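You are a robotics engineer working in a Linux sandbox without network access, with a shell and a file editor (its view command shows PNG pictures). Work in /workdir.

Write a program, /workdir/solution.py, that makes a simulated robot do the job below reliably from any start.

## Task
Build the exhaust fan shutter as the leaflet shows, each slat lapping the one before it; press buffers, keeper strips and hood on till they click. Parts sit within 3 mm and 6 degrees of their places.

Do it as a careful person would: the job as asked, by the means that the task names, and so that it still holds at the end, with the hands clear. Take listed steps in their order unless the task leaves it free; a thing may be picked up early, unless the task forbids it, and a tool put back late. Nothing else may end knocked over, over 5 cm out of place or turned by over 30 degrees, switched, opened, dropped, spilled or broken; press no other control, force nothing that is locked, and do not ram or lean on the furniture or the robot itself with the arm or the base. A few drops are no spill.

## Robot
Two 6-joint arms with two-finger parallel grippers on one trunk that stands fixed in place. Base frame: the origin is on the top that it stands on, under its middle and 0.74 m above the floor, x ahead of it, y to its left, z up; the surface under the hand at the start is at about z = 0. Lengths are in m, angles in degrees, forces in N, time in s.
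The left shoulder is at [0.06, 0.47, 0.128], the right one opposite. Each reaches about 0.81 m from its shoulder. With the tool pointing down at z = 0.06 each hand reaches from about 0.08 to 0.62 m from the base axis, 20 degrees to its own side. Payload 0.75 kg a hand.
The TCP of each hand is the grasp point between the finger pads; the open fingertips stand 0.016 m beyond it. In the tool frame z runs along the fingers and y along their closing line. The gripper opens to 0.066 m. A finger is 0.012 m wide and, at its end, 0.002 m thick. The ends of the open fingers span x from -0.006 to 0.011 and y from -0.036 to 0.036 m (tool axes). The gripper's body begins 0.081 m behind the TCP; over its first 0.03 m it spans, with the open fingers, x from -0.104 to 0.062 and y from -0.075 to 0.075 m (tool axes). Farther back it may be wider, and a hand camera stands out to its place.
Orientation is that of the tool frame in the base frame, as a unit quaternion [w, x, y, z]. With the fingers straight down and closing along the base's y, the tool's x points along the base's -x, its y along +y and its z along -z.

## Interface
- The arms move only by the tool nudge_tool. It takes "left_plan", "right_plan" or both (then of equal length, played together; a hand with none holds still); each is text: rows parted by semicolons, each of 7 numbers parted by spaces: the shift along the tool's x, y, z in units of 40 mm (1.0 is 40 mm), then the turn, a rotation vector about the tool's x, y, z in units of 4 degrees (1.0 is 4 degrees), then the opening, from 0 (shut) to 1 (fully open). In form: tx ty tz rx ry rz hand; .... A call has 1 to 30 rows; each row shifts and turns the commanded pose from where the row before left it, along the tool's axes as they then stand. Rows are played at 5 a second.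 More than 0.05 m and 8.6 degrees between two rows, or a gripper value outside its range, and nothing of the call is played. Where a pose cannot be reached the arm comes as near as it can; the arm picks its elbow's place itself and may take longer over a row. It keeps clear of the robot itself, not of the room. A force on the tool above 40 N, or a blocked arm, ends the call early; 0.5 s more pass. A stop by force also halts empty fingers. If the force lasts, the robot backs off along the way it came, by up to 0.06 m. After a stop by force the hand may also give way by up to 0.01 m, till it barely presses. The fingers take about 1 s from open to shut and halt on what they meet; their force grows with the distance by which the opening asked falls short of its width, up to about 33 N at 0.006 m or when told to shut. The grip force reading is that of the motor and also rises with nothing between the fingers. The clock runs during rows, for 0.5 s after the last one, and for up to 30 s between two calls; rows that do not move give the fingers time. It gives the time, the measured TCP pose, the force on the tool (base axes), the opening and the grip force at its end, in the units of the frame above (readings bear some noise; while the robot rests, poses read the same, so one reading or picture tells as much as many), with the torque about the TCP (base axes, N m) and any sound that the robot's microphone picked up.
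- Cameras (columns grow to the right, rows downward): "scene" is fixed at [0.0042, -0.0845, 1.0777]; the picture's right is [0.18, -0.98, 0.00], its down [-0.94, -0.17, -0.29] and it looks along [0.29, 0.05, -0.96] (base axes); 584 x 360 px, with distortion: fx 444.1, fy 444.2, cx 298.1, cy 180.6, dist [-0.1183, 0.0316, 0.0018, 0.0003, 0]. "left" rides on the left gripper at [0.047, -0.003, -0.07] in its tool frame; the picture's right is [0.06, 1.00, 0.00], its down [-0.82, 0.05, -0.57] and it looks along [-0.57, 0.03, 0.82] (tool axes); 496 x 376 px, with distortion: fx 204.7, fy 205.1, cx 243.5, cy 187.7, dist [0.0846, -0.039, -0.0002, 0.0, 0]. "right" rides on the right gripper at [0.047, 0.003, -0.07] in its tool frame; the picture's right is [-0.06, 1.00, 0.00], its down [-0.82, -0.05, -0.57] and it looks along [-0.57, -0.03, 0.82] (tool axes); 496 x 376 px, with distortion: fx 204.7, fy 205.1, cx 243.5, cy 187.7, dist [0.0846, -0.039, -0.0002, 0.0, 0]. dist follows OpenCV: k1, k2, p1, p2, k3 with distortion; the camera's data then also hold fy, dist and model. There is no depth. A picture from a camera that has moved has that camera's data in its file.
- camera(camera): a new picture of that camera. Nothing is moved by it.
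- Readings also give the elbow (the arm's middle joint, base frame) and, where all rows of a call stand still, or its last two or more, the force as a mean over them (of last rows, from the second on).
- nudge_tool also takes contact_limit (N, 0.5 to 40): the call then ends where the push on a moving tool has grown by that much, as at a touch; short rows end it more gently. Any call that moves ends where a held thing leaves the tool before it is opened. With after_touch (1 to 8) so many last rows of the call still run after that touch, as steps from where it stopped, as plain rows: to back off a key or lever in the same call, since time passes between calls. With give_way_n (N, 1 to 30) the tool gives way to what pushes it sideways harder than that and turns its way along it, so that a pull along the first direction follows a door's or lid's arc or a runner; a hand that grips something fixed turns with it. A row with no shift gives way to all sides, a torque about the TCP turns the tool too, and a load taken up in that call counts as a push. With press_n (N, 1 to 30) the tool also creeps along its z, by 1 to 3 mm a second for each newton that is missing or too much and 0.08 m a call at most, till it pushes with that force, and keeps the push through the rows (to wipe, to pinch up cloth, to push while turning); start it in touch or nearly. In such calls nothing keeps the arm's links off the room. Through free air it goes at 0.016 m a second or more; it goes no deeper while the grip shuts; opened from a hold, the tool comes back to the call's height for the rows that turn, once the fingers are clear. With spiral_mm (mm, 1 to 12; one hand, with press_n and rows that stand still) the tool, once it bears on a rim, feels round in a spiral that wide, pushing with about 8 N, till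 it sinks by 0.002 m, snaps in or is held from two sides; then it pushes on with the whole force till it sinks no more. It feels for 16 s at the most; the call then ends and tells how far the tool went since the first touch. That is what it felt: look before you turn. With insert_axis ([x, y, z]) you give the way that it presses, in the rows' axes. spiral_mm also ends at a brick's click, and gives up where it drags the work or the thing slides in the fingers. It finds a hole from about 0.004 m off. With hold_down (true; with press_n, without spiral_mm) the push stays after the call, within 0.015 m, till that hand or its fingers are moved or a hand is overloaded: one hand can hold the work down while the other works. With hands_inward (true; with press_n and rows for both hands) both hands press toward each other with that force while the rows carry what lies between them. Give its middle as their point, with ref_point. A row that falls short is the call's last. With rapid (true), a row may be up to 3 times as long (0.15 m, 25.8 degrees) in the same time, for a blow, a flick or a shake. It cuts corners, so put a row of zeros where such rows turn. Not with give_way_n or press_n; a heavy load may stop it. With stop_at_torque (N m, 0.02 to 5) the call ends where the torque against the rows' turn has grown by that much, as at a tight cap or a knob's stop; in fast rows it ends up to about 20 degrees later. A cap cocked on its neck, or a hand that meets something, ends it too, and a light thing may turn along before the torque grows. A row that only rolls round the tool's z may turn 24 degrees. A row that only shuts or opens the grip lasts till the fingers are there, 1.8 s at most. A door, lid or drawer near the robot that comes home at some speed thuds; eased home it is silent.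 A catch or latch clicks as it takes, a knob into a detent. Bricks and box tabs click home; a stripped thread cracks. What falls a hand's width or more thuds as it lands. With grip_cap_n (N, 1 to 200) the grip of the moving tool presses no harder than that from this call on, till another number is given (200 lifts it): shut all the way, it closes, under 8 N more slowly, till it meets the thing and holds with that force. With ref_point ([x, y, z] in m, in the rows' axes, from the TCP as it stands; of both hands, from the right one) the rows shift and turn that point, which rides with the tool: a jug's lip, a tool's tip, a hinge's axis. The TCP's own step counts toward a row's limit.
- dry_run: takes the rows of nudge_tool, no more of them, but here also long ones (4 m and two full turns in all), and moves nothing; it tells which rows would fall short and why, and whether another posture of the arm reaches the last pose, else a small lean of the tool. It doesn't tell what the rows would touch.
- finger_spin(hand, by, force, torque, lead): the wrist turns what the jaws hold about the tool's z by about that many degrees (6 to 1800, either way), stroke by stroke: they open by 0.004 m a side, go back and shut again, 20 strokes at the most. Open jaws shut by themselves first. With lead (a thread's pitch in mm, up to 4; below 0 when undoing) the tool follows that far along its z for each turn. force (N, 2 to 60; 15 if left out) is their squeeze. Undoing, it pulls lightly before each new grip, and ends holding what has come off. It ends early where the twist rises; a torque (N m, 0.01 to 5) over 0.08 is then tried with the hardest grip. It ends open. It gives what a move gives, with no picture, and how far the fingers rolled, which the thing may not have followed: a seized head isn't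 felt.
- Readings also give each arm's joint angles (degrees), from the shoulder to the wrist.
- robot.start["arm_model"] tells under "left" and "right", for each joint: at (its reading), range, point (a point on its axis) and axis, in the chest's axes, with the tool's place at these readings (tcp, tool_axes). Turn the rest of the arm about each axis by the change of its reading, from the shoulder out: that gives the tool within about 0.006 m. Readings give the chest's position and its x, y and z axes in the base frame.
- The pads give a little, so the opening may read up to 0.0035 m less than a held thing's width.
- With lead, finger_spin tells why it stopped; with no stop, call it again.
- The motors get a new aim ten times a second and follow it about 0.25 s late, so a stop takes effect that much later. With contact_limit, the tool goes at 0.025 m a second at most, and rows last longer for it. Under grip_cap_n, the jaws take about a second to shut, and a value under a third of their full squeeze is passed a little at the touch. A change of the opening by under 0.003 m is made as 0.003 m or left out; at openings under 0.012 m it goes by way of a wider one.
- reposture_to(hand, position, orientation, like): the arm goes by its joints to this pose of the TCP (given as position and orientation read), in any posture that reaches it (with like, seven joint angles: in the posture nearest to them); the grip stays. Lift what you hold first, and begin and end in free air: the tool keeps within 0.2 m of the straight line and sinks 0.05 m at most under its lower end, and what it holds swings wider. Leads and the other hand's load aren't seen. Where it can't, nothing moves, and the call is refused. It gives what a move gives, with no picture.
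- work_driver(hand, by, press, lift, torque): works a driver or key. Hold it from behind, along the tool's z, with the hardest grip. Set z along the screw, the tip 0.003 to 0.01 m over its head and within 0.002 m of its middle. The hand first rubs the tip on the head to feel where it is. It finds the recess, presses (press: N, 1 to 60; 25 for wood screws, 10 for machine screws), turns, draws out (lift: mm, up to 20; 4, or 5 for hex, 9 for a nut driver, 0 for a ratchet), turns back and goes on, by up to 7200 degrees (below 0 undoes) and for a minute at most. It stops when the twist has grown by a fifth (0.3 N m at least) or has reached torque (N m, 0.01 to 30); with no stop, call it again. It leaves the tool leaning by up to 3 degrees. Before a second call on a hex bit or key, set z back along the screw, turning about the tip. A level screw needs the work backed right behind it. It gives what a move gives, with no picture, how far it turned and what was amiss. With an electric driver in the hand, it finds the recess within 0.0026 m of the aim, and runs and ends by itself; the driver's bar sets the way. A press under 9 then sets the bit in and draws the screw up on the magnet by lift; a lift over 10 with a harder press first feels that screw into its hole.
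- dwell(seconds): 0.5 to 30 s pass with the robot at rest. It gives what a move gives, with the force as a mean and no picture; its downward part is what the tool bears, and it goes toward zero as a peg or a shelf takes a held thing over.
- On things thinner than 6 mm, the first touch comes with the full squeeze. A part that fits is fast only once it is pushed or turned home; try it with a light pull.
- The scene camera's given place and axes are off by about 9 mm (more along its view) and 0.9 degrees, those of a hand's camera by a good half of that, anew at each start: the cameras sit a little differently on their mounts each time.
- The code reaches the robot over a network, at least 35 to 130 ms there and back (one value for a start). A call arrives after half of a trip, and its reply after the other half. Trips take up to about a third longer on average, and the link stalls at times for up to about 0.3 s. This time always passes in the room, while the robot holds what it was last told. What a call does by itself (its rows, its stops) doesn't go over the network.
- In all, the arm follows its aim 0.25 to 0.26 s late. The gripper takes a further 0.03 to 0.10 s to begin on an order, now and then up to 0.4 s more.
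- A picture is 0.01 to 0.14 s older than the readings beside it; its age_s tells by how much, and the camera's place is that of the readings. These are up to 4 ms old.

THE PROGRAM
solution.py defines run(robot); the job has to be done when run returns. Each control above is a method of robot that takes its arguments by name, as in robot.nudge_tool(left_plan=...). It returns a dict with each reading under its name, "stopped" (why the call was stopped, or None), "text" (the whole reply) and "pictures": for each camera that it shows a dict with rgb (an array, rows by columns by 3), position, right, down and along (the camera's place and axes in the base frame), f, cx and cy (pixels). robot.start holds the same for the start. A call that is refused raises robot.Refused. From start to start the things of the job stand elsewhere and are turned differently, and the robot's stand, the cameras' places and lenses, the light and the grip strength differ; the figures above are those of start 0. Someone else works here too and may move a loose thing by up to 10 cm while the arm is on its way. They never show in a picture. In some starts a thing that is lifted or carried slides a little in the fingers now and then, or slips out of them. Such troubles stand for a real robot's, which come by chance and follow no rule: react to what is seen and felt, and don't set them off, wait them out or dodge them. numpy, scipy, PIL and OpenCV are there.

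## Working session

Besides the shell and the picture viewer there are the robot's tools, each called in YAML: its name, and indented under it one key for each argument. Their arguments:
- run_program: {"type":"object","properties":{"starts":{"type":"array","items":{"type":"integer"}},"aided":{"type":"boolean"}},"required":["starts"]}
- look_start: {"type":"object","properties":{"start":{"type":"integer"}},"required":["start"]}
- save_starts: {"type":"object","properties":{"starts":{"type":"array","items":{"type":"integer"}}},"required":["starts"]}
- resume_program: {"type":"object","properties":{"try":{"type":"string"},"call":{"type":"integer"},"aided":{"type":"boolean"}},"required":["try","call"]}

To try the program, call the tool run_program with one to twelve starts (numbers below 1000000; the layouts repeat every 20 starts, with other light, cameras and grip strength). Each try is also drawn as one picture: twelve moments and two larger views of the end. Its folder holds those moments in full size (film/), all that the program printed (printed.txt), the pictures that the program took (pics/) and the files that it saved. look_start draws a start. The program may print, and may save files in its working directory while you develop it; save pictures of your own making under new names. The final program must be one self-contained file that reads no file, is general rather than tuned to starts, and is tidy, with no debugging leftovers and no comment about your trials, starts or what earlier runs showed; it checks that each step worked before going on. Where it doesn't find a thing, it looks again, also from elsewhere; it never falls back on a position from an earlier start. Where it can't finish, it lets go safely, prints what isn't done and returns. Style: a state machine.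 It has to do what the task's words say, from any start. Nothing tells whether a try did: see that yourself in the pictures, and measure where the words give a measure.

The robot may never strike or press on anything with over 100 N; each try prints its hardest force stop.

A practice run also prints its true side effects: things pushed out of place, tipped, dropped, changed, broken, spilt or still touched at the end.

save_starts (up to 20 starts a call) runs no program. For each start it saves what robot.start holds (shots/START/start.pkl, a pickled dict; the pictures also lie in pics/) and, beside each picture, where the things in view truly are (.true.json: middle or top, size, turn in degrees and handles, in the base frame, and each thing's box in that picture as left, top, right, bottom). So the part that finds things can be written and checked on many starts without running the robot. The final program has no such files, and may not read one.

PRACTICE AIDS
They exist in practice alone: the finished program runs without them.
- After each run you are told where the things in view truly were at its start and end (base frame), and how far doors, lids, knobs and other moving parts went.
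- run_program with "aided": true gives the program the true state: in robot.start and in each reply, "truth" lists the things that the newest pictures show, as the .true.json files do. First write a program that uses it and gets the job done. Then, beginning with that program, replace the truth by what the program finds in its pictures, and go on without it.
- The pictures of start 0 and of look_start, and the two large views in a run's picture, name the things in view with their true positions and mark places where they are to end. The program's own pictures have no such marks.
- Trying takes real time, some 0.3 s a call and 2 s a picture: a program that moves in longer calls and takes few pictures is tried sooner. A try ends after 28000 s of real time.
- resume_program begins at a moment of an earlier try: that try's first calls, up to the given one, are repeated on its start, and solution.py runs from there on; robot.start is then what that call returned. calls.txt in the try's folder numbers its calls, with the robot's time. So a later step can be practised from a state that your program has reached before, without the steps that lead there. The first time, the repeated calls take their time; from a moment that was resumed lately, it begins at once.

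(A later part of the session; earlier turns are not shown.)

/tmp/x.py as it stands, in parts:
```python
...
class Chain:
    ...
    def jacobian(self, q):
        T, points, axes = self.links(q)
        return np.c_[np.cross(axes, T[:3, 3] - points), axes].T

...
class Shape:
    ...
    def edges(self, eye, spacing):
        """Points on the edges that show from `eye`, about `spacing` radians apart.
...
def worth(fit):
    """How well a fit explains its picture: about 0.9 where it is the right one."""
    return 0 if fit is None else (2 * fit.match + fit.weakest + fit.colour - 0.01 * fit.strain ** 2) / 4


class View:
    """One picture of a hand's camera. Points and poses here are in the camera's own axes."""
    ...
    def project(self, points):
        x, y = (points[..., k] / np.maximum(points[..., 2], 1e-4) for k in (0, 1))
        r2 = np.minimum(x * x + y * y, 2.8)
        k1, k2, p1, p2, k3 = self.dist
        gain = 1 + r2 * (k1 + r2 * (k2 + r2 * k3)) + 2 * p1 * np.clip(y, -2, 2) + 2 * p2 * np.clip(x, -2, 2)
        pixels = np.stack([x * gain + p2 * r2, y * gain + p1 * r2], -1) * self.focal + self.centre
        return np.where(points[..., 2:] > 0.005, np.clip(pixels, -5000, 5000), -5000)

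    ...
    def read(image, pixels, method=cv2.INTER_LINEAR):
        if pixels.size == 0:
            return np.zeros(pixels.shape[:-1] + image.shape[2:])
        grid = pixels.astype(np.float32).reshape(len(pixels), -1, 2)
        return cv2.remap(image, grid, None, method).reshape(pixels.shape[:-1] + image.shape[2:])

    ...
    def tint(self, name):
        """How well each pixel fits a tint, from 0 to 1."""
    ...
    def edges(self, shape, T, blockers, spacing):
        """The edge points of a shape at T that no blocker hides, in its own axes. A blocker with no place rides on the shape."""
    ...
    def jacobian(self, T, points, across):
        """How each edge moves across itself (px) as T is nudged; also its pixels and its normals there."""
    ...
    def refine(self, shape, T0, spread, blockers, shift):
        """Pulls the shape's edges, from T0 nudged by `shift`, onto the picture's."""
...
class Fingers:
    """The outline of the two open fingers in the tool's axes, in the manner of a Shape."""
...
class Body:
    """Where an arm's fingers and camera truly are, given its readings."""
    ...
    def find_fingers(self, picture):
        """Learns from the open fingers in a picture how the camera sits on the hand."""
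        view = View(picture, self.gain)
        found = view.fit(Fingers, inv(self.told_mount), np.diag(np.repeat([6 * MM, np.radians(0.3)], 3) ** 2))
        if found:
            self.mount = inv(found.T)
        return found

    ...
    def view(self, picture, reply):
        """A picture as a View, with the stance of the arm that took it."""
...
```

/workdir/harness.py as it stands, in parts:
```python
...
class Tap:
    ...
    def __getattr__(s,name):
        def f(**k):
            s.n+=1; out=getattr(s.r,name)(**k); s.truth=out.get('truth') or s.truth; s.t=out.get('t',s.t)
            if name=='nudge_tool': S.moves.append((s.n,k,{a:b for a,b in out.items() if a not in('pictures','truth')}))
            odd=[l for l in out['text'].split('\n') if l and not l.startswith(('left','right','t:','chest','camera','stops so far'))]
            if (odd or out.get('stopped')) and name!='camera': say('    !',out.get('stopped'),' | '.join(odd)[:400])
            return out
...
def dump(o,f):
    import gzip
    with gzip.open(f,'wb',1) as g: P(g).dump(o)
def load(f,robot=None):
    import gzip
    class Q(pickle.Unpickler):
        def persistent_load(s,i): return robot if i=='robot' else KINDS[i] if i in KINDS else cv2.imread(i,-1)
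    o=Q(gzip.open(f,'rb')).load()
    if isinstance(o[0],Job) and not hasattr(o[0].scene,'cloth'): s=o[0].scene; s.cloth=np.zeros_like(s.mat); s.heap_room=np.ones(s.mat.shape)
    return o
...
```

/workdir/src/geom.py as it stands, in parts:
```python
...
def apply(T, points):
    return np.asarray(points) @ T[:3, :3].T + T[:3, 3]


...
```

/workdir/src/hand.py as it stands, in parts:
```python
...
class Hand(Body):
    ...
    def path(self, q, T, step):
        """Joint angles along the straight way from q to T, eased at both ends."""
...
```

```bash
cd /workdir; cat > t60.py <<'EOF'
from harness import *
import glob
for run in sys.argv[1:]:
    fs=sorted(glob.glob(f'runs/{run}/ck/*.pkl'))
    fs=[f for f in fs if 'find' in f]
    f=fs[min(len(fs)-1,int(os.environ.get('K',3)))]
    job,_=load(f)
    print(run,os.path.basename(f))
    for h in job.hands:
        print(' ',h.side,'mount',(gap(h.mount,h.told_mount)*U).round(1),'err/spread',(h.errors/ERROR_SPREAD).round(1))
EOF
python t60.py $(cd runs; ls -d 038_*) ; K=30 python t60.py 038_start308; cat src/view.py | sed -n 1,238p
```

```text
038_start301 0148_find.pkl
  left mount [ 1.7 -2.7  1.7 -0.1 -0.1 -0.2] err/spread [-1.2 -0.6  0.2  2.  -0.4 -0.4  0.2  0.1  0.1  0.4  0.1  0.8  0.  -0.4  0.4 -0.5  0.1 -0.1  0.3 -0.   0.1]
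  right mount [ 6.2 -3.1 -2.5  0.3  0.1 -0. ] err/spread [-1.1  0.  -0.1  0.2  1.3  0.5 -0.  -0.3  0.1  0.5  0.1 -0.8 -0.1  0.1  0.2 -0.2 -0.  -0.4  0.  -0.4  0.1]
038_start302 0142_find.pkl
  left mount [ 5.3  3.6 -4.2 -0.1 -0.5  0.1] err/spread [-1.3 -0.6  0.4  1.6  0.2  0.3  0.  -0.1 -0.1 -0.1  0.1  0.9 -0.1 -0.7  0.9 -0.6  0.1  0.1  0.3 -0.8 -0. ]
  right mount [-4.9 -5.1 -3.4  0.1  0.1  0.2] err/spread [-0.9 -0.1  0.1  0.9  0.5 -0.2  0.   0.1 -0.   0.2 -0.  -1.   0.1 -0.  -0.3 -0.3 -0.  -0.1 -0.1  0.  -0. ]
038_start304 0145_find.pkl
  left mount [ 3.9  1.4 -1.3 -0.2  0.4 -0.2] err/spread [ 1.3  0.3 -0.3 -1.1  0.2 -0.3  0.   0.1  0.1  0.1 -0.2 -0.5  0.2  0.1 -0.1 -0.5  0.2 -0.1 -0.1 -0.1  0.1]
  right mount [ 6.5  5.2 -9.5 -0.1  0.3 -0.2] err/spread [ 0.4  0.1 -0.  -0.9  0.8  0.6  0.   0.1  0.2 -0.   0.2  0.7  0.1 -0.2 -0.3 -0.3  0.1 -0.2 -0.5  0.   0.1]
038_start305 0141_find.pkl
  left mount [ 0.6  3.6 -4.1 -0.1  0.   0. ] err/spread [-0.4 -0.   0.   0.   0.6 -0.1  0.   0.   0.1  0.2  0.3 -0.4  0.2 -0.2  0.3 -0.4  0.  -0.2  0.4 -0.4  0. ]
  right mount [ 5.6  3.2 -1.1 -0.2  0.3 -0.1] err/spread [ 1.5  0.1 -0.3 -1.2 -0.2 -0.6 -0.1 -0.3  0.1  0.1 -0.4  0.4 -0.1  0.3  0.9 -0.3  0.1 -0.1 -0.3 -0.2 -0.1]
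038_start306 0144_find.pkl
  left mount [ 2.8  2.7 -1.5 -0.3  0.1  0.3] err/spread [-0.6 -0.1 -0.2  0.7  0.5 -0.8  0.1 -0.2  0.2  0.2  0.3 -0.1  0.1 -0.2  0.5 -0.4  0.1 -0.1  0.5  0.   0.1]
  right mount [  1.4   1.1 -12.2   0.    0.1   0.1] err/spread [ 0.9  0.1  0.1 -1.   0.2  0.4  0.  -0.1 -0.1  0.1 -0.2  0.1  0.1 -0.4 -0.8 -0.4 -0.  -0.1 -0.2 -0.   0.1]
038_start307 0157_find.pkl
  left mount [ 7.6  5.5 -4.1 -0.1  0.2 -0.3] err/spread [ 0.1  0.3 -0.2 -0.9  0.7 -0.1 -0.   0.1 -0.  -0.1  0.  -0.1  0.1  0.2 -0.4 -0.4  0.1 -0.   0.2 -0.   0. ]
  right mount [-0.9  4.6  4.3  0.1 -0.   0.3] err/spread [ 0.5  0.3 -0.3  0.3 -0.4 -0.6 -0.1 -0.3  0.1  0.  -0.1 -0.1 -0.1 -0.1 -0.3 -0.3  0.1 -0.  -0.1 -0.2 -0.1]
038_start308 0102_find.pkl
  left mount [ 3.2 -0.9  3.3  0.  -0.3  0.4] err/spread [ 1.4  0.4 -0.2 -1.5  0.3  0.   0.1 -0.1 -0.1  0.  -0.4 -0.9  0.1  0.5 -0.8 -0.6  0.2  0.   0.5 -0.4 -0. ]
  right mount [-2.8  1.   3.6  0.2  0.1  0.4] err/spread [-0.8 -1.7  1.1  0.6  0.2  0.3  0.5  0.   1.7  1.2  0.3  0.9  2.5 -0.1 -0.3  3.   0.1 -2.2 -0.4  0.2  0.1]
038_start310 0133_find.pkl
  left mount [ 3.9 -1.2 -4.2 -0.1  0.4 -0.5] err/spread [ 0.   0.1 -0.1 -0.4  1.1 -0.1  0.   0.   0.1 -0.1 -0.1  0.  -0.   0.2 -0.3 -0.6  0.1  0.2  0.1  0.3  0. ]
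  right mount [-4.  -0.1 12.   0.5  0.1 -0.1] err/spread [-0.9 -0.2 -0.2  1.2  0.7 -0.6 -0.  -0.  -0.1 -0.1  0.2 -0.2 -0.2  0.5  1.3 -0.3  0.1 -0.1  0.1  0.  -0.1]
038_start314 0132_find.pkl
  left mount [-5.5 -4.3 -1.  -0.3 -0.3 -0.2] err/spread [-0.2 -0.3  0.5  0.5 -0.5  0.5  0.1  0.1  0.1 -0.1 -0.2  0.7  0.2  0.1 -0.4 -0.4  0.2 -0.1 -0.  -0.1 -0.1]
  right mount [-0.   2.7 -4.4  0.2  0.4 -0.3] err/spread [-1.5 -0.5  0.3  1.5  0.2  0.8  0.2 -0.1  0.2  0.2  0.3 -0.6 -0.2  0.3  0.5 -0.3  0.  -0.1 -0.3  0.4  0.1]
038_start316 0171_find.pkl
  left mount [ 7.9 -3.2  0.2 -0.1  0.4 -0.2] err/spread [-0.5 -0.2  0.3  0.4 -0.4  0.2  0.1  0.1  0.3  0.3 -0.   0.3  0.3 -0.2  0.2 -0.4 -0.1 -0.3 -0.2  0.  -0. ]
  right mount [ 1.3 -0.   1.1  0.2 -0.6 -0. ] err/spread [-0.5 -0.   0.2  0.6 -0.5  0.7  0.1 -0.1 -0.  -0.1  0.  -0.3 -0.1 -0.6 -1.  -0.3  0.  -0.1 -0.1 -0.6  0.1]
038_start308 0214_find.pkl
  left mount [ 3.2 -0.9  3.3  0.  -0.3  0.4] err/spread [ 1.2  0.2 -0.1 -1.5  0.3  0.   0.1  0.1 -0.2 -0.  -0.3 -0.3 -0.   0.5 -0.8 -0.5  0.2  0.2  0.5 -0.4 -0. ]
  right mount [-2.8  1.   3.6  0.2  0.1  0.4] err/spread [-0.8  0.9 -0.6  0.7  0.1  0.3 -0.3  0.5  2.1  2.7 -0.1 -0.2  4.3  0.3 -1.   4.7  0.  -9.  -0.4 -0.  -0.1]
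from src.shape import *

MAT_COLOUR = np.array([105.0, 120.0, 98.0])


def ramp(x, zero, one):
    return np.clip((x - zero) / (one - zero), 0, 1)


def colour_gain(rgb):
    """The factors that bring a camera's colours to those in which the tints below are given."""
    pixels = cv2.blur(rgb, (3, 3))[::3, ::3].reshape(-1, 3) + 1.0
    red, blue = np.log(pixels[:, 0] / pixels[:, 1]), np.log(pixels[:, 2] / pixels[:, 1])
    mat = (red < -0.05) & (red > -0.28) & (blue < -0.05) & (blue > -0.35) & (pixels[:, 1] > 60)
    return MAT_COLOUR / np.median(pixels[mat], 0) if mat.sum() > 300 else np.ones(3)


def leverage(jac):
    """Weights, 1 on average, that let a few short edges count as much as many long ones."""
    weight = np.ones(len(jac))
    for _ in range(2):
        share = ((jac @ np.linalg.inv((jac.T * weight) @ jac / len(jac) + 0.5 * np.eye(6))) * jac).sum(1) + 1e-6
        weight = np.clip(weight * share / (weight * share).mean(), 0.2, 8)
    return weight / weight.mean()


def worth(fit):
    """How well a fit explains its picture: about 0.9 where it is the right one."""
    return 0 if fit is None else (2 * fit.match + fit.weakest + fit.colour - 0.01 * fit.strain ** 2) / 4


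class View:
    """One picture of a hand's camera. Points and poses here are in the camera's own axes."""

    def __init__(self, picture, gain):
        self.rgb = picture["rgb"]
        self.focal = np.array([picture["f"], picture["fy"]])
        self.centre = np.array([picture["cx"], picture["cy"]]) - 0.5
        self.dist = np.array(picture["dist"], float)
        self.image = cv2.GaussianBlur((self.rgb * gain).astype(np.float32), (0, 0), 0.6)
        self.free = np.zeros(self.rgb.shape[:2], np.uint8)
        self.free[3:-3, 3:-3] = 1
        self.maps, self.known, self.stance, self.changes = {}, {}, None, None

    @property
    def camera(self):
        """The camera's pose in the base frame, as well as it is known by now."""
        return self.stance.body.camera(self.stance.q)

    def project(self, points):
        x, y = (points[..., k] / np.maximum(points[..., 2], 1e-4) for k in (0, 1))
        r2 = np.minimum(x * x + y * y, 2.8)
        k1, k2, p1, p2, k3 = self.dist
        gain = 1 + r2 * (k1 + r2 * (k2 + r2 * k3)) + 2 * p1 * np.clip(y, -2, 2) + 2 * p2 * np.clip(x, -2, 2)
        pixels = np.stack([x * gain + p2 * r2, y * gain + p1 * r2], -1) * self.focal + self.centre
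        return np.where(points[..., 2:] > 0.005, np.clip(pixels, -5000, 5000), -5000)

    def rays(self, pixels):
        K = np.array([[self.focal[0], 0, self.centre[0]], [0, self.focal[1], self.centre[1]], [0, 0, 1]])
        flat = cv2.undistortPointsIter(np.array(pixels, float).reshape(-1, 1, 2), K, self.dist, None, None, (3, 30, 1e-9))
        return np.c_[flat[:, 0], np.ones(len(flat))]

    def hide(self, outline):
        points = np.linspace(outline, np.roll(outline, -1, 0), 4, endpoint=False, axis=1).reshape(-1, 3)
        points[:, 2] = np.maximum(points[:, 2], 6 * MM)
        cv2.fillPoly(self.free, [np.round(self.project(points)).astype(np.int32)], 0)

    def fill(self, image, points, value):
        if len(points) and points[:, 2].min() > 0.01:
            cv2.fillConvexPoly(image, cv2.convexHull(np.round(self.project(points)).astype(np.int32)), value)

    @staticmethod
    def read(image, pixels, method=cv2.INTER_LINEAR):
        if pixels.size == 0:
            return np.zeros(pixels.shape[:-1] + image.shape[2:])
        grid = pixels.astype(np.float32).reshape(len(pixels), -1, 2)
        return cv2.remap(image, grid, None, method).reshape(pixels.shape[:-1] + image.shape[2:])

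    def shows(self, pixels):
        return self.read(self.free, pixels, cv2.INTER_NEAREST) > 0

    def tint(self, name):
        """How well each pixel fits a tint, from 0 to 1."""
        if name not in self.maps:
            r, g, b = np.moveaxis(self.image, 2, 0)
            red, blue = np.log((r + 8) / (g + 8)), np.log((b + 8) / (g + 8))
            if name == "pale":
                found = ramp(red, -0.07, -0.02) * ramp(red, 0.19, 0.13) * ramp(g, 50, 75) * ramp(blue, -0.42, -0.32)
            elif name == "dark":
                found = ramp(red, 0.2, 0.13) * ramp(g, 170, 130) * ramp(blue, -0.22, -0.15)
                found = ramp(red, -0.10, -0.05) * np.maximum(found, ramp(g, 45, 32) * ramp(red, 0.7, 0.55))
            elif name == "black":
                found = ramp(g, 75, 50)
            elif name == "green":
                found = ramp(red, -0.24, -0.36)
            elif name == "mat":
                found = ramp(red, -0.03, -0.07) * ramp(red, -0.32, -0.26) * ramp(g, 30, 45)
            elif name == "cloth":
                found = ramp(red, 0.42, 0.5)
            elif name == "red":
                found = ramp(red, 0.5, 0.8) * ramp(red + blue, 0.1, 0.35)
            else:
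                found = ramp(red, 0.12, 0.18) * ramp(red, 0.62, 0.52) * ramp(blue, -0.25, -0.33)
            self.maps[name] = (found if self.changes is None or name == "black" else found * self.changes).astype(np.float32)
        return self.maps[name]

    def sought(self, name, blur=0.0):
        """A tint, less what known things account for. Pale things on pale ones show only by what has changed."""
        if (name, blur) not in self.maps:
            found = self.tint(name)
            if name in self.known and (name != "pale" or self.changes is None):
                found = found * (1 - cv2.dilate(self.known[name], np.ones((5, 5))))
            self.maps[name, blur] = cv2.GaussianBlur(found, (0, 0), blur) if blur else found
        return self.maps[name, blur]

    def discount(self, shape, T):
        """Notes which pixels a known shape at T accounts for."""
        self.maps = {}
        for solid, tint in enumerate(shape.tints[:-1]):
            points = apply(T, np.linspace(shape.heads[shape.owner == solid], shape.tails[shape.owner == solid], 5).reshape(-1, 3))
            self.fill(self.known.setdefault(tint, np.zeros_like(self.free)), points[points[:, 2] > 0.01], 1)

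    def keep_changes(self, earlier, motion, level):
        """Blanks the tints wherever an earlier view from about the same place shows the same.

        `motion` takes what lies at the height `level` back to where it lay then."""
        height, width = self.free.shape
        camera = self.camera
        rays = self.rays(np.stack(np.meshgrid(np.arange(width), np.arange(height)), -1)) @ camera[:3, :3].T
        points = camera[:3, 3] + rays * (level - camera[2, 3]) / np.minimum(rays[:, 2:], -1e-3)
        pixels = earlier.project(apply(inv(earlier.camera) @ motion, points)).reshape(height, width, 2)
        steps = [np.abs(np.log((self.image + 20) / (self.read(earlier.image, pixels + shift) + 20))).max(2)
                 for shift in itertools.product((-0.8, 0, 0.8), repeat=2)]
        changes = np.where(earlier.shows(pixels), ramp(np.min(steps, 0), 0.03, 0.09), 1).astype(np.float32)
        self.changes, self.maps = cv2.medianBlur(changes, 3), {}

    def edges(self, shape, T, blockers, spacing):
        """The edge points of a shape at T that no blocker hides, in its own axes. A blocker with no place rides on the shape."""
        points, across, rim = shape.edges(inv(T)[:3, 3], spacing / self.focal[0])
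        seen = self.shows(self.project(apply(T, points)))
        for other, place in blockers:
            place = T if place is None else place
            eye = inv(place)[:3, 3]
            seen &= other.cast(eye, apply(inv(place) @ T, points) - eye, -0.7 * MM)[0] > 1
        return points[seen], across[seen] / self.focal[0], rim[seen]

    def search(self, shape, T, spread, blockers, rng):
        """A few shifts of T, drawn within the covariance `spread`, at which the rims part the tint from the rest."""
        points, across, rim = self.edges(shape, T, blockers, shape.spacing)
        if rim.sum() < 8:
            return []
        root = np.linalg.cholesky(spread + 1e-12 * np.eye(6))
        jac = self.jacobian(T, points[rim], across[rim])[0] @ root
        picks = np.searchsorted(np.cumsum(leverage(jac)), (np.arange(90) + 0.5) / 90 * len(jac))
        points, across, jac = points[rim][picks] @ T[:3, :3].T, across[rim][picks] @ T[:3, :3].T, jac[picks]
        draws = rng.normal(size=(1500, 6)) * rng.uniform(0.3, 1.5, (1500, 1))
        for blur in (4.0, 3.0, 2.0, 1.2, 1.2):
            shifts = draws @ root.T
            turned = Rotation.from_rotvec(shifts[:, 3:]).as_matrix().transpose(0, 2, 1)
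            inner, outer = (self.project((points + s * (blur + 0.5) * across) @ turned + (T[:3, 3] + shifts[:, None, :3]))
                            for s in (-1, 1))
            image = self.sought(shape.tint, blur * 0.7)
            contrast = (self.read(image, inner) - self.read(image, outer)) * (self.shows(inner) & self.shows(outer))
            best = np.argsort(0.006 * (draws ** 2).sum(1) - contrast.mean(1))
            kept = []
            for draw in draws[best[:150]]:
                if all(np.abs(jac @ (draw - other)).mean() > 0.7 * blur for other in kept) and len(kept) < 10:
                    kept.append(draw)
            local = np.linalg.cholesky(np.linalg.inv(jac.T @ jac / len(jac) / (0.6 * blur) ** 2 + 6 * np.eye(6)))
            draws = np.vstack([kept] + [k + rng.normal(size=(n, 6)) @ local.T * rng.uniform(0.3, 1, (n, 1))
                                        for k, n in zip(kept, (200, 120, 80) + (40,) * 7)])
        return [root @ draw for draw in kept[:3]]

    def jacobian(self, T, points, across):
        """How each edge moves across itself (px) as T is nudged; also its pixels and its normals there."""
        at = apply(T, points)
        pixels = self.project(at)
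        along = unit(self.project(at + 1e-4 * unit(np.cross(at, across @ T[:3, :3].T))) - pixels)
        normals = along[:, ::-1] * (1, -1)
        normals *= np.sign(((self.project(at + across @ T[:3, :3].T) - pixels) * normals).sum(1))[:, None]
        slope = np.stack([((self.project(at + 1e-5 * axis) - pixels) * normals).sum(1) / 1e-5 for axis in (X, Y, Z)], 1)
        return np.c_[slope, np.cross(at - T[:3, 3], slope)], pixels, normals

    def steps(self, pixels, normals, rim, tint, reach):
        """Where along each normal the colour makes a step, and how likely each step is the edge sought."""
        offsets = np.arange(-reach - 1, reach + 1.01, 0.5)
        line = pixels[:, None] + normals[:, None] * offsets[:, None]
        colours = sum(self.read(self.image, line + k * normals[:, None, ::-1] * (1, -1), cv2.INTER_CUBIC) for k in (-1, 0, 1)) / 3
        slope = np.linalg.norm(colours[:, 2:] - colours[:, :-2], axis=2)
        before, here, after = slope[:, :-2], slope[:, 1:-1], slope[:, 2:]
        peak = (here > before) & (here >= after) & self.shows(line[:, 2:-2])
        where = offsets[2:-2] + peak * 0.25 * (before - after) / np.minimum(before - 2 * here + after, -1e-6)
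        weight = peak * ramp(here / (colours[:, 2:-2].mean(2) + 40), 0.025, 0.11)
        inside = self.read(self.tint(tint), line[:, 2:-2] - 1.8 * normals[:, None])
        return where, weight * np.where(rim[:, None], 0.15 + 0.85 * inside, 1)

    def refine(self, shape, T0, spread, blockers, shift):
        """Pulls the shape's edges, from T0 nudged by `shift`, onto the picture's."""
        T, prior = nudged(T0, shift), np.linalg.inv(spread + 1e-12 * np.eye(6))
        scale = np.repeat([3 * MM, np.radians(3)], 3)
        for widths in ((2.5, 2.0, 1.5, 1.2), (1.2, 1.0, 0.8, 0.8)):
            points, across, rim = self.edges(shape, T, blockers, shape.spacing)
            if len(points) < 8:
                return None
            jac, pixels, normals = self.jacobian(T, points, across)
            where, weight = self.steps(pixels, normals, rim, shape.tint, 2 * widths[0] + 1)
            worth = leverage(jac * scale) * np.where(rim, 1, 0.6)
            step, pull = np.zeros(6), prior @ gap(T0, T)
            for width in widths:
                like = weight * np.exp(-0.5 * ((where - (jac @ step)[:, None]) / width) ** 2)
                total = like.sum(1)
                found, trust = (like * where).sum(1) / (total + 1e-9), total / (total + 0.15)
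                weighted = jac.T * trust * worth / max(1, len(jac) / 50) / (0.6 * width) ** 2
                step = np.linalg.solve(weighted @ jac + prior, weighted @ found + pull)
            alone = step + np.linalg.solve(weighted @ jac + 0.02 * prior, weighted @ (found - jac @ step))
            T, measured = nudged(T, step), nudged(T, alone)
        miss, worth = gap(T, T0), worth / worth.sum()
        close = np.minimum(1.15 * trust, 1) * np.exp(-0.5 * ((found - jac @ step) / 1.2) ** 2)
        inside = self.read(self.tint(shape.tint), pixels + normals * (jac @ step - 1.5)[:, None])
        slack = 0.3 * np.diag(scale ** -2)
        weakest = eigh((jac.T * worth * close) @ jac + slack, (jac.T * worth) @ jac + slack, eigvals_only=True)[0]
        return SimpleNamespace(T=T, measured=measured, information=weighted @ jac, count=len(jac), match=worth @ close,
                               weakest=weakest, colour=(worth * rim) @ inside / (worth @ rim + 1e-9),
                               strain=np.sqrt(miss @ prior @ miss))

    def fit(self, shape, T, spread, blockers=(), enough=0.0):
        """The pose near T, within the covariance `spread`, at which the shape best explains the picture; or None.

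        While the best fit is not worth `enough`, it starts again from a little way to each side."""
        shifts = [np.zeros(6)]
        if np.sqrt(np.trace(spread[:3, :3]) + 0.08 ** 2 * np.trace(spread[3:, 3:])) / T[2, 3] * self.focal[0] > 2:
            shifts += self.search(shape, T, spread, blockers, np.random.default_rng(0))
        best = max((self.refine(shape, T, spread, blockers, shift) for shift in shifts), key=worth)
        for reach in (2 * MM, 4 * MM):
            if best and worth(best) < enough:
                shifts = [gap(best.T, T) + side * reach * spread[k] / spread[k, k] for k in (0, 1) for side in (-1, 1)]
                best = max([best] + [self.refine(shape, T, spread, blockers, shift) for shift in shifts], key=worth)
        return best
```

```bash
cd /workdir; cat > t61.py <<'EOF'
from harness import *
import glob
job,_=load('runs/038_start308/ck/0000_begin.pkl')
ims=[]
for h in job.hands:
    pic=h.reply['pictures'][h.side]
    v=View(pic,h.gain)
    fit=h.find_fingers(pic)
    print(h.side,h.width,worth(fit),fit.match,fit.weakest,fit.colour,fit.strain,(gap(h.mount,h.told_mount)*U).round(1))
    im=cv2.resize(pic['rgb'],None,fx=2,fy=2,interpolation=cv2.INTER_CUBIC)
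    pts,_,_=Fingers.edges(inv(fit.T)[:3,3],1)
    for p in v.project(apply(fit.T,pts)): cv2.circle(im,tuple(np.round((p+0.5)*2-0.5).astype(int)),1,(255,0,0),-1)
    ims.append(im)
cv2.imwrite('v/m.png',np.vstack(ims)[:,:,::-1])
EOF
python t61.py
```

```text
left 0.0659 0.986841323579071 0.9959351439323634 0.9940927234420017 0.9895181415570387 1.6767784155183825 [ 3.2 -0.9  3.3  0.  -0.3  0.4]
right 0.0659 0.9448609641806811 0.9697353057410039 0.926315902877585 0.9472416842536461 1.83260311825868 [-2.8  1.   3.6  0.2  0.1  0.4]
```

View /workdir/v/m.png

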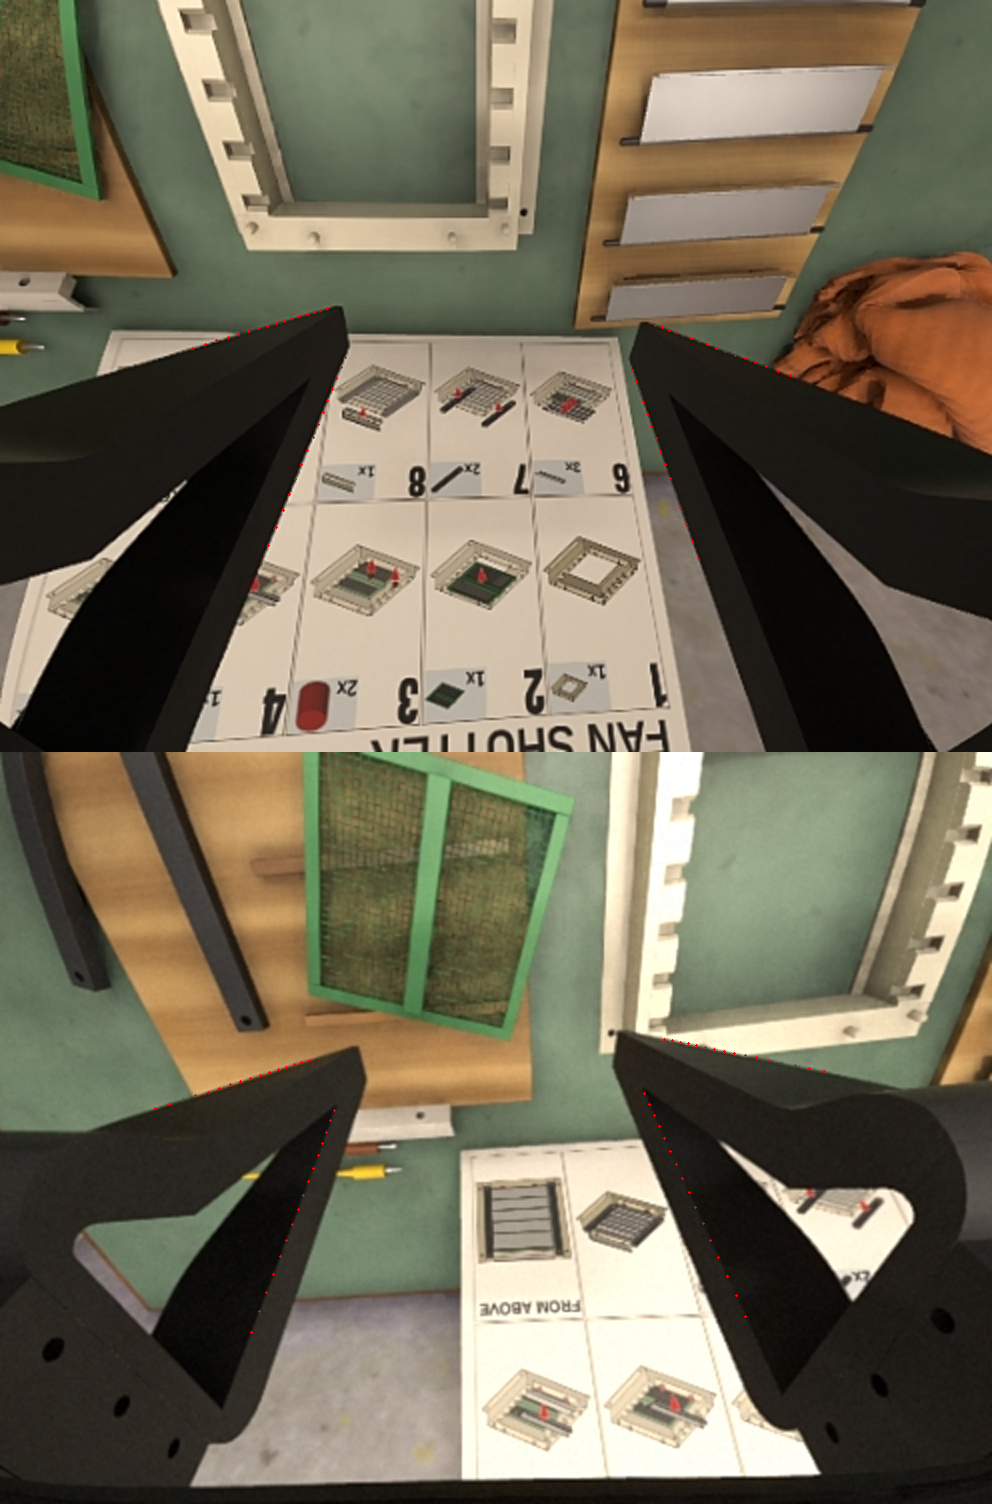

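save_starts:
  starts: [500,501,502,503,504,505,506,507,508,509,510,511,512,513,514,515,516,517,518,519]

```text
shots/500: start.pkl, pics/000_scene.true.json, pics/000_right.true.json, pics/000_left.true.json
shots/501: start.pkl, pics/000_scene.true.json, pics/000_right.true.json, pics/000_left.true.json
shots/502: start.pkl, pics/000_scene.true.json, pics/000_right.true.json, pics/000_left.true.json
shots/503: start.pkl, pics/000_scene.true.json, pics/000_right.true.json, pics/000_left.true.json
shots/504: start.pkl, pics/000_scene.true.json, pics/000_right.true.json, pics/000_left.true.json
shots/505: start.pkl, pics/000_scene.true.json, pics/000_right.true.json, pics/000_left.true.json
shots/506: start.pkl, pics/000_scene.true.json, pics/000_right.true.json, pics/000_left.true.json
shots/507: start.pkl, pics/000_scene.true.json, pics/000_right.true.json, pics/000_left.true.json
shots/508: start.pkl, pics/000_scene.true.json, pics/000_right.true.json, pics/000_left.true.json
shots/509: start.pkl, pics/000_scene.true.json, pics/000_right.true.json, pics/000_left.true.json
shots/510: start.pkl, pics/000_scene.true.json, pics/000_right.true.json, pics/000_left.true.json
shots/511: start.pkl, pics/000_scene.true.json, pics/000_right.true.json, pics/000_left.true.json
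shots/512: start.pkl, pics/000_scene.true.json, pics/000_right.true.json, pics/000_left.true.json
shots/513: start.pkl, pics/000_scene.true.json, pics/000_right.true.json, pics/000_left.true.json
shots/514: start.pkl, pics/000_scene.true.json, pics/000_right.true.json, pics/000_left.true.json
shots/515: start.pkl, pics/000_scene.true.json, pics/000_right.true.json, pics/000_left.true.json
shots/516: start.pkl, pics/000_scene.true.json, pics/000_right.true.json, pics/000_left.true.json
shots/517: start.pkl, pics/000_scene.true.json, pics/000_right.true.json, pics/000_left.true.json
shots/518: start.pkl, pics/000_scene.true.json, pics/000_right.true.json, pics/000_left.true.json
shots/519: start.pkl, pics/000_scene.true.json, pics/000_right.true.json, pics/000_left.true.json
```

save_starts:
  starts: [520,521,522,523,524,525,526,527,528,529,530,531,532,533,534,535,536,537,538,539]

```text
shots/520: start.pkl, pics/000_scene.true.json, pics/000_right.true.json, pics/000_left.true.json
shots/521: start.pkl, pics/000_scene.true.json, pics/000_right.true.json, pics/000_left.true.json
shots/522: start.pkl, pics/000_scene.true.json, pics/000_right.true.json, pics/000_left.true.json
shots/523: start.pkl, pics/000_scene.true.json, pics/000_right.true.json, pics/000_left.true.json
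shots/524: start.pkl, pics/000_scene.true.json, pics/000_right.true.json, pics/000_left.true.json
shots/525: start.pkl, pics/000_scene.true.json, pics/000_right.true.json, pics/000_left.true.json
shots/526: start.pkl, pics/000_scene.true.json, pics/000_right.true.json, pics/000_left.true.json
shots/527: start.pkl, pics/000_scene.true.json, pics/000_right.true.json, pics/000_left.true.json
shots/528: start.pkl, pics/000_scene.true.json, pics/000_right.true.json, pics/000_left.true.json
shots/529: start.pkl, pics/000_scene.true.json, pics/000_right.true.json, pics/000_left.true.json
shots/530: start.pkl, pics/000_scene.true.json, pics/000_right.true.json, pics/000_left.true.json
shots/531: start.pkl, pics/000_scene.true.json, pics/000_right.true.json, pics/000_left.true.json
shots/532: start.pkl, pics/000_scene.true.json, pics/000_right.true.json, pics/000_left.true.json
shots/533: start.pkl, pics/000_scene.true.json, pics/000_right.true.json, pics/000_left.true.json
shots/534: start.pkl, pics/000_scene.true.json, pics/000_right.true.json, pics/000_left.true.json
shots/535: start.pkl, pics/000_scene.true.json, pics/000_right.true.json, pics/000_left.true.json
shots/536: start.pkl, pics/000_scene.true.json, pics/000_right.true.json, pics/000_left.true.json
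shots/537: start.pkl, pics/000_scene.true.json, pics/000_right.true.json, pics/000_left.true.json
shots/538: start.pkl, pics/000_scene.true.json, pics/000_right.true.json, pics/000_left.true.json
shots/539: start.pkl, pics/000_scene.true.json, pics/000_right.true.json, pics/000_left.true.json
```

save_starts:
  starts: [540,541,542,543,544,545,546,547,548,549,550,551,552,553,554,555,556,557,558,559]

```text
shots/540: start.pkl, pics/000_scene.true.json, pics/000_right.true.json, pics/000_left.true.json
shots/541: start.pkl, pics/000_scene.true.json, pics/000_right.true.json, pics/000_left.true.json
shots/542: start.pkl, pics/000_scene.true.json, pics/000_right.true.json, pics/000_left.true.json
shots/543: start.pkl, pics/000_scene.true.json, pics/000_right.true.json, pics/000_left.true.json
shots/544: start.pkl, pics/000_scene.true.json, pics/000_right.true.json, pics/000_left.true.json
shots/545: start.pkl, pics/000_scene.true.json, pics/000_right.true.json, pics/000_left.true.json
shots/546: start.pkl, pics/000_scene.true.json, pics/000_right.true.json, pics/000_left.true.json
shots/547: start.pkl, pics/000_scene.true.json, pics/000_right.true.json, pics/000_left.true.json
shots/548: start.pkl, pics/000_scene.true.json, pics/000_right.true.json, pics/000_left.true.json
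shots/549: start.pkl, pics/000_scene.true.json, pics/000_right.true.json, pics/000_left.true.json
shots/550: start.pkl, pics/000_scene.true.json, pics/000_right.true.json, pics/000_left.true.json
shots/551: start.pkl, pics/000_scene.true.json, pics/000_right.true.json, pics/000_left.true.json
shots/552: start.pkl, pics/000_scene.true.json, pics/000_right.true.json, pics/000_left.true.json
shots/553: start.pkl, pics/000_scene.true.json, pics/000_right.true.json, pics/000_left.true.json
shots/554: start.pkl, pics/000_scene.true.json, pics/000_right.true.json, pics/000_left.true.json
shots/555: start.pkl, pics/000_scene.true.json, pics/000_right.true.json, pics/000_left.true.json
shots/556: start.pkl, pics/000_scene.true.json, pics/000_right.true.json, pics/000_left.true.json
shots/557: start.pkl, pics/000_scene.true.json, pics/000_right.true.json, pics/000_left.true.json
shots/558: start.pkl, pics/000_scene.true.json, pics/000_right.true.json, pics/000_left.true.json
shots/559: start.pkl, pics/000_scene.true.json, pics/000_right.true.json, pics/000_left.true.json
```

```bash
cd /workdir; cp -r src old/src_038; nproc; cat > t62.py <<'EOF'
from harness import *
import glob
pics={}
for f in sorted(glob.glob('shots/*/start.pkl')):
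    pics[f.split('/')[1]]=pickle.load(open(f,'rb'))
for f in sorted(glob.glob('runs/03[0-9]_*/ck/0000_begin.pkl')):
    n=f.split('start')[1].split('/')[0]
    if n not in pics:
        job,_=load(f); pics[n]=job.hands[0].reply
pickle.dump(pics,open('starts.pkl','wb'))
print(len(pics))
EOF
python t62.py; cat > t63.py <<'EOF'
from harness import *
pics=pickle.load(open('starts.pkl','rb'))
cov=np.diag(np.repeat([6 * MM, np.radians(0.3)], 3) ** 2)
def sil(view,T):
    pts,across,_=view.edges(Fingers,T,(),4.0)
    _,px,n=view.jacobian(T,pts,across)
    b=view.tint('black')
    return (view.read(b,px-2*n)-view.read(b,px+2*n)).mean()
rows=[]
for n,st in pics.items():
    for side in('left','right'):
        b=Body(st,side); pic=st['pictures'][side]
        old=b.find_fingers(pic); v=View(pic,b.gain)
        T0=inv(b.told_mount)
        plain=View(pic,b.gain); plain.image=np.maximum(plain.image,50)
        rough=max((plain.refine(Fingers,T0,cov,(),np.r_[x,y,z,0,0,0]*MM) for x in(-6,0,6) for y in(-6,0,6) for z in(-12,-6,0,6,12)),key=worth)
        new=v.refine(Fingers,T0,cov,(),gap(rough.T,T0))
        r2=plain.fit(Fingers,T0,cov); n2=v.refine(Fingers,T0,cov,(),gap(r2.T,T0))
        d=np.abs(gap(inv(new.T),inv(old.T))[:3]).max()*1e3; d2=np.abs(gap(inv(new.T),inv(n2.T))[:3]).max()*1e3
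        rows.append(np.r_[gap(inv(new.T),b.told_mount)*U,worth(new),sil(v,new.T)])
        if d>0.5 or d2>0.5 or worth(new)<0.9: print(n,side,'d %.1f d2 %.1f'%(d,d2),'old %.2f sil %.2f new %.2f sil %.2f'%(worth(old),sil(v,old.T),worth(new),sil(v,new.T)),(gap(inv(new.T),b.told_mount)*U).round(1),b.gain.round(2))
rows=np.array(rows); print(rows.mean(0),rows.std(0),rows.min(0),rows.max(0),sep='\n')
EOF
time python t63.py
```

```text
2
98
1 right d 0.0 d2 0.0 old 0.89 sil 0.85 new 0.89 sil 0.85 [-7.9 -4.9 -0.1  0.3 -0.1 -0.3] [1.28 1.24 1.26]
18 right d 24.6 d2 24.6 old 0.95 sil 0.98 new 0.42 sil 0.50 [  2.2  -6.  -24.6  -0.2   0.3   1.4] [1.22 1.19 1.13]
501 left d 8.3 d2 8.3 old 0.94 sil 0.97 new 0.56 sil 0.67 [-7.8  9.2  3.   0.2  0.1  0.9] [0.97 0.95 0.92]
512 left d 6.8 d2 6.8 old 0.94 sil 0.97 new 0.54 sil 0.69 [-2.5 -5.5  0.7 -0.2  0.4 -0.2] [1.11 1.1  1.04]
524 right d 9.8 d2 9.8 old 0.91 sil 0.89 new 0.89 sil 0.66 [-4.7 -0.3  6.7 -0.1  0.1 -0.3] [0.85 0.88 0.89]
535 left d 0.0 d2 0.0 old 0.89 sil 0.98 new 0.89 sil 0.99 [ 0.4 -3.7  6.2 -0.4  0.1  0.2] [0.95 0.94 0.91]
549 right d 4.8 d2 4.8 old 0.92 sil 0.96 new 0.56 sil 0.69 [-5.1  3.7  0.   0.2  0.  -0.2] [1.13 1.14 1.15]
558 right d 7.9 d2 7.9 old 0.93 sil 0.91 new 0.54 sil 0.64 [-7.5 -0.4  2.2 -0.1 -0.1  0.5] [1.14 1.08 1.07]
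204 left d 0.1 d2 0.0 old 0.88 sil 0.95 new 0.88 sil 0.95 [-2.  -1.7  7.  -0.2  0.4 -0.3] [1.17 1.14 1.14]
302 right d 0.0 d2 0.0 old 0.90 sil 0.87 new 0.90 sil 0.87 [-4.9 -5.2 -3.3  0.1  0.1  0.1] [1.12 1.15 1.2 ]
308 right d 20.0 d2 0.0 old 0.94 sil 0.46 new 0.92 sil 0.91 [  3.7   0.7 -16.5   0.1   0.    0.3] [0.9  0.9  0.91]
[ 0.78  0.06 -0.2  -0.02  0.08 -0.01  0.95  0.95]
[4.05 3.37 5.54 0.25 0.23 0.31 0.07 0.06]
[ -8.42  -9.57 -24.57  -0.68  -0.59  -0.84   0.42   0.5 ]
[12.37 10.44 14.18  0.64  0.68  1.43  0.99  1.  ]
real	0m46.931s
user	0m46.004s
sys	0m1.554s
```

```bash
cd /workdir; cat > t63.py <<'EOF'
from harness import *
pics=pickle.load(open('starts.pkl','rb'))
cov=np.diag(np.r_[5*MM, 5*MM, 8*MM, np.radians([0.3]*3)] ** 2)
def sil(view,T):
    pts,across,_=view.edges(Fingers,T,(),4.0)
    _,px,n=view.jacobian(T,pts,across)
    b=view.tint('black')
    return (view.read(b,px-2*n)-view.read(b,px+2*n)).mean(), np.percentile(view.read(view.image,px-3*n)[:,1],[50,90])
rows=[]
for n,st in pics.items():
    for side in('left','right'):
        b=Body(st,side); pic=st['pictures'][side]
        old=b.find_fingers(pic); v=View(pic,b.gain)
        T0=inv(b.told_mount)
        plain=View(pic,b.gain); plain.image=np.maximum(plain.image,50)
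        rs=[plain.fit(Fingers,T0,k*cov) for k in(1,2)]
        rough=max(rs,key=worth)
        new=v.refine(Fingers,T0,cov,(),gap(rough.T,T0))
        d=np.abs(gap(inv(new.T),inv(old.T))[:3]).max()*1e3; d2=np.abs(gap(rs[0].T,rs[1].T)[:3]).max()*1e3
        s,g=sil(v,new.T)
        rows.append(np.r_[gap(new.T,T0)*U,worth(new),worth(rough),s,g,np.abs(gap(rough.T,new.T)[:3]).max()*1e3])
        if d>0.5 or d2>0.7 or worth(new)<0.9: print(n,side,'d %.1f d2 %.1f'%(d,d2),'old %.2f new %.2f sil %.2f'%(worth(old),worth(new),s),[round(worth(r),2) for r in rs],(gap(inv(new.T),b.told_mount)*U).round(1),g)
rows=np.array(rows); print(rows.mean(0),rows.std(0),rows.min(0),rows.max(0),sep='\n')
EOF
time python t63.py
```

```text
1 right d 0.0 d2 0.0 old 0.89 new 0.89 sil 0.85 [np.float64(0.89), np.float64(0.9)] [-7.9 -4.9 -0.1  0.3 -0.1 -0.3] [36.25 64.98]
535 left d 0.1 d2 0.0 old 0.89 new 0.89 sil 0.98 [np.float64(0.92), np.float64(0.94)] [ 0.4 -3.6  6.2 -0.4  0.1  0.2] [34.34 45.  ]
204 left d 0.0 d2 0.0 old 0.88 new 0.88 sil 0.95 [np.float64(0.85), np.float64(0.86)] [-1.9 -1.8  7.1 -0.2  0.3 -0.3] [36.87 51.65]
302 right d 0.0 d2 0.0 old 0.90 new 0.90 sil 0.87 [np.float64(0.89), np.float64(0.89)] [-4.9 -5.2 -3.3  0.1  0.1  0.1] [36.79 61.5 ]
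308 right d 20.0 d2 0.0 old 0.94 new 0.93 sil 0.91 [np.float64(0.92), np.float64(0.93)] [  3.7   0.7 -16.5   0.1   0.    0.3] [38.8  56.17]
[-0.06  0.7   0.39 -0.07 -0.02  0.    0.96  0.95  0.96 34.71 47.37  0.34]
[3.44 3.35 5.96 0.23 0.24 0.31 0.02 0.03 0.03 2.42 5.85 0.08]
[-11.02  -6.93 -15.07  -0.64  -0.57  -0.8    0.88   0.85   0.82  29.19  32.61   0.11]
[12.2   9.22 15.66  0.58  0.62  0.84  0.99  0.99  1.   40.78 64.98  0.65]
real	0m31.247s
user	0m30.161s
sys	0m1.885s
```

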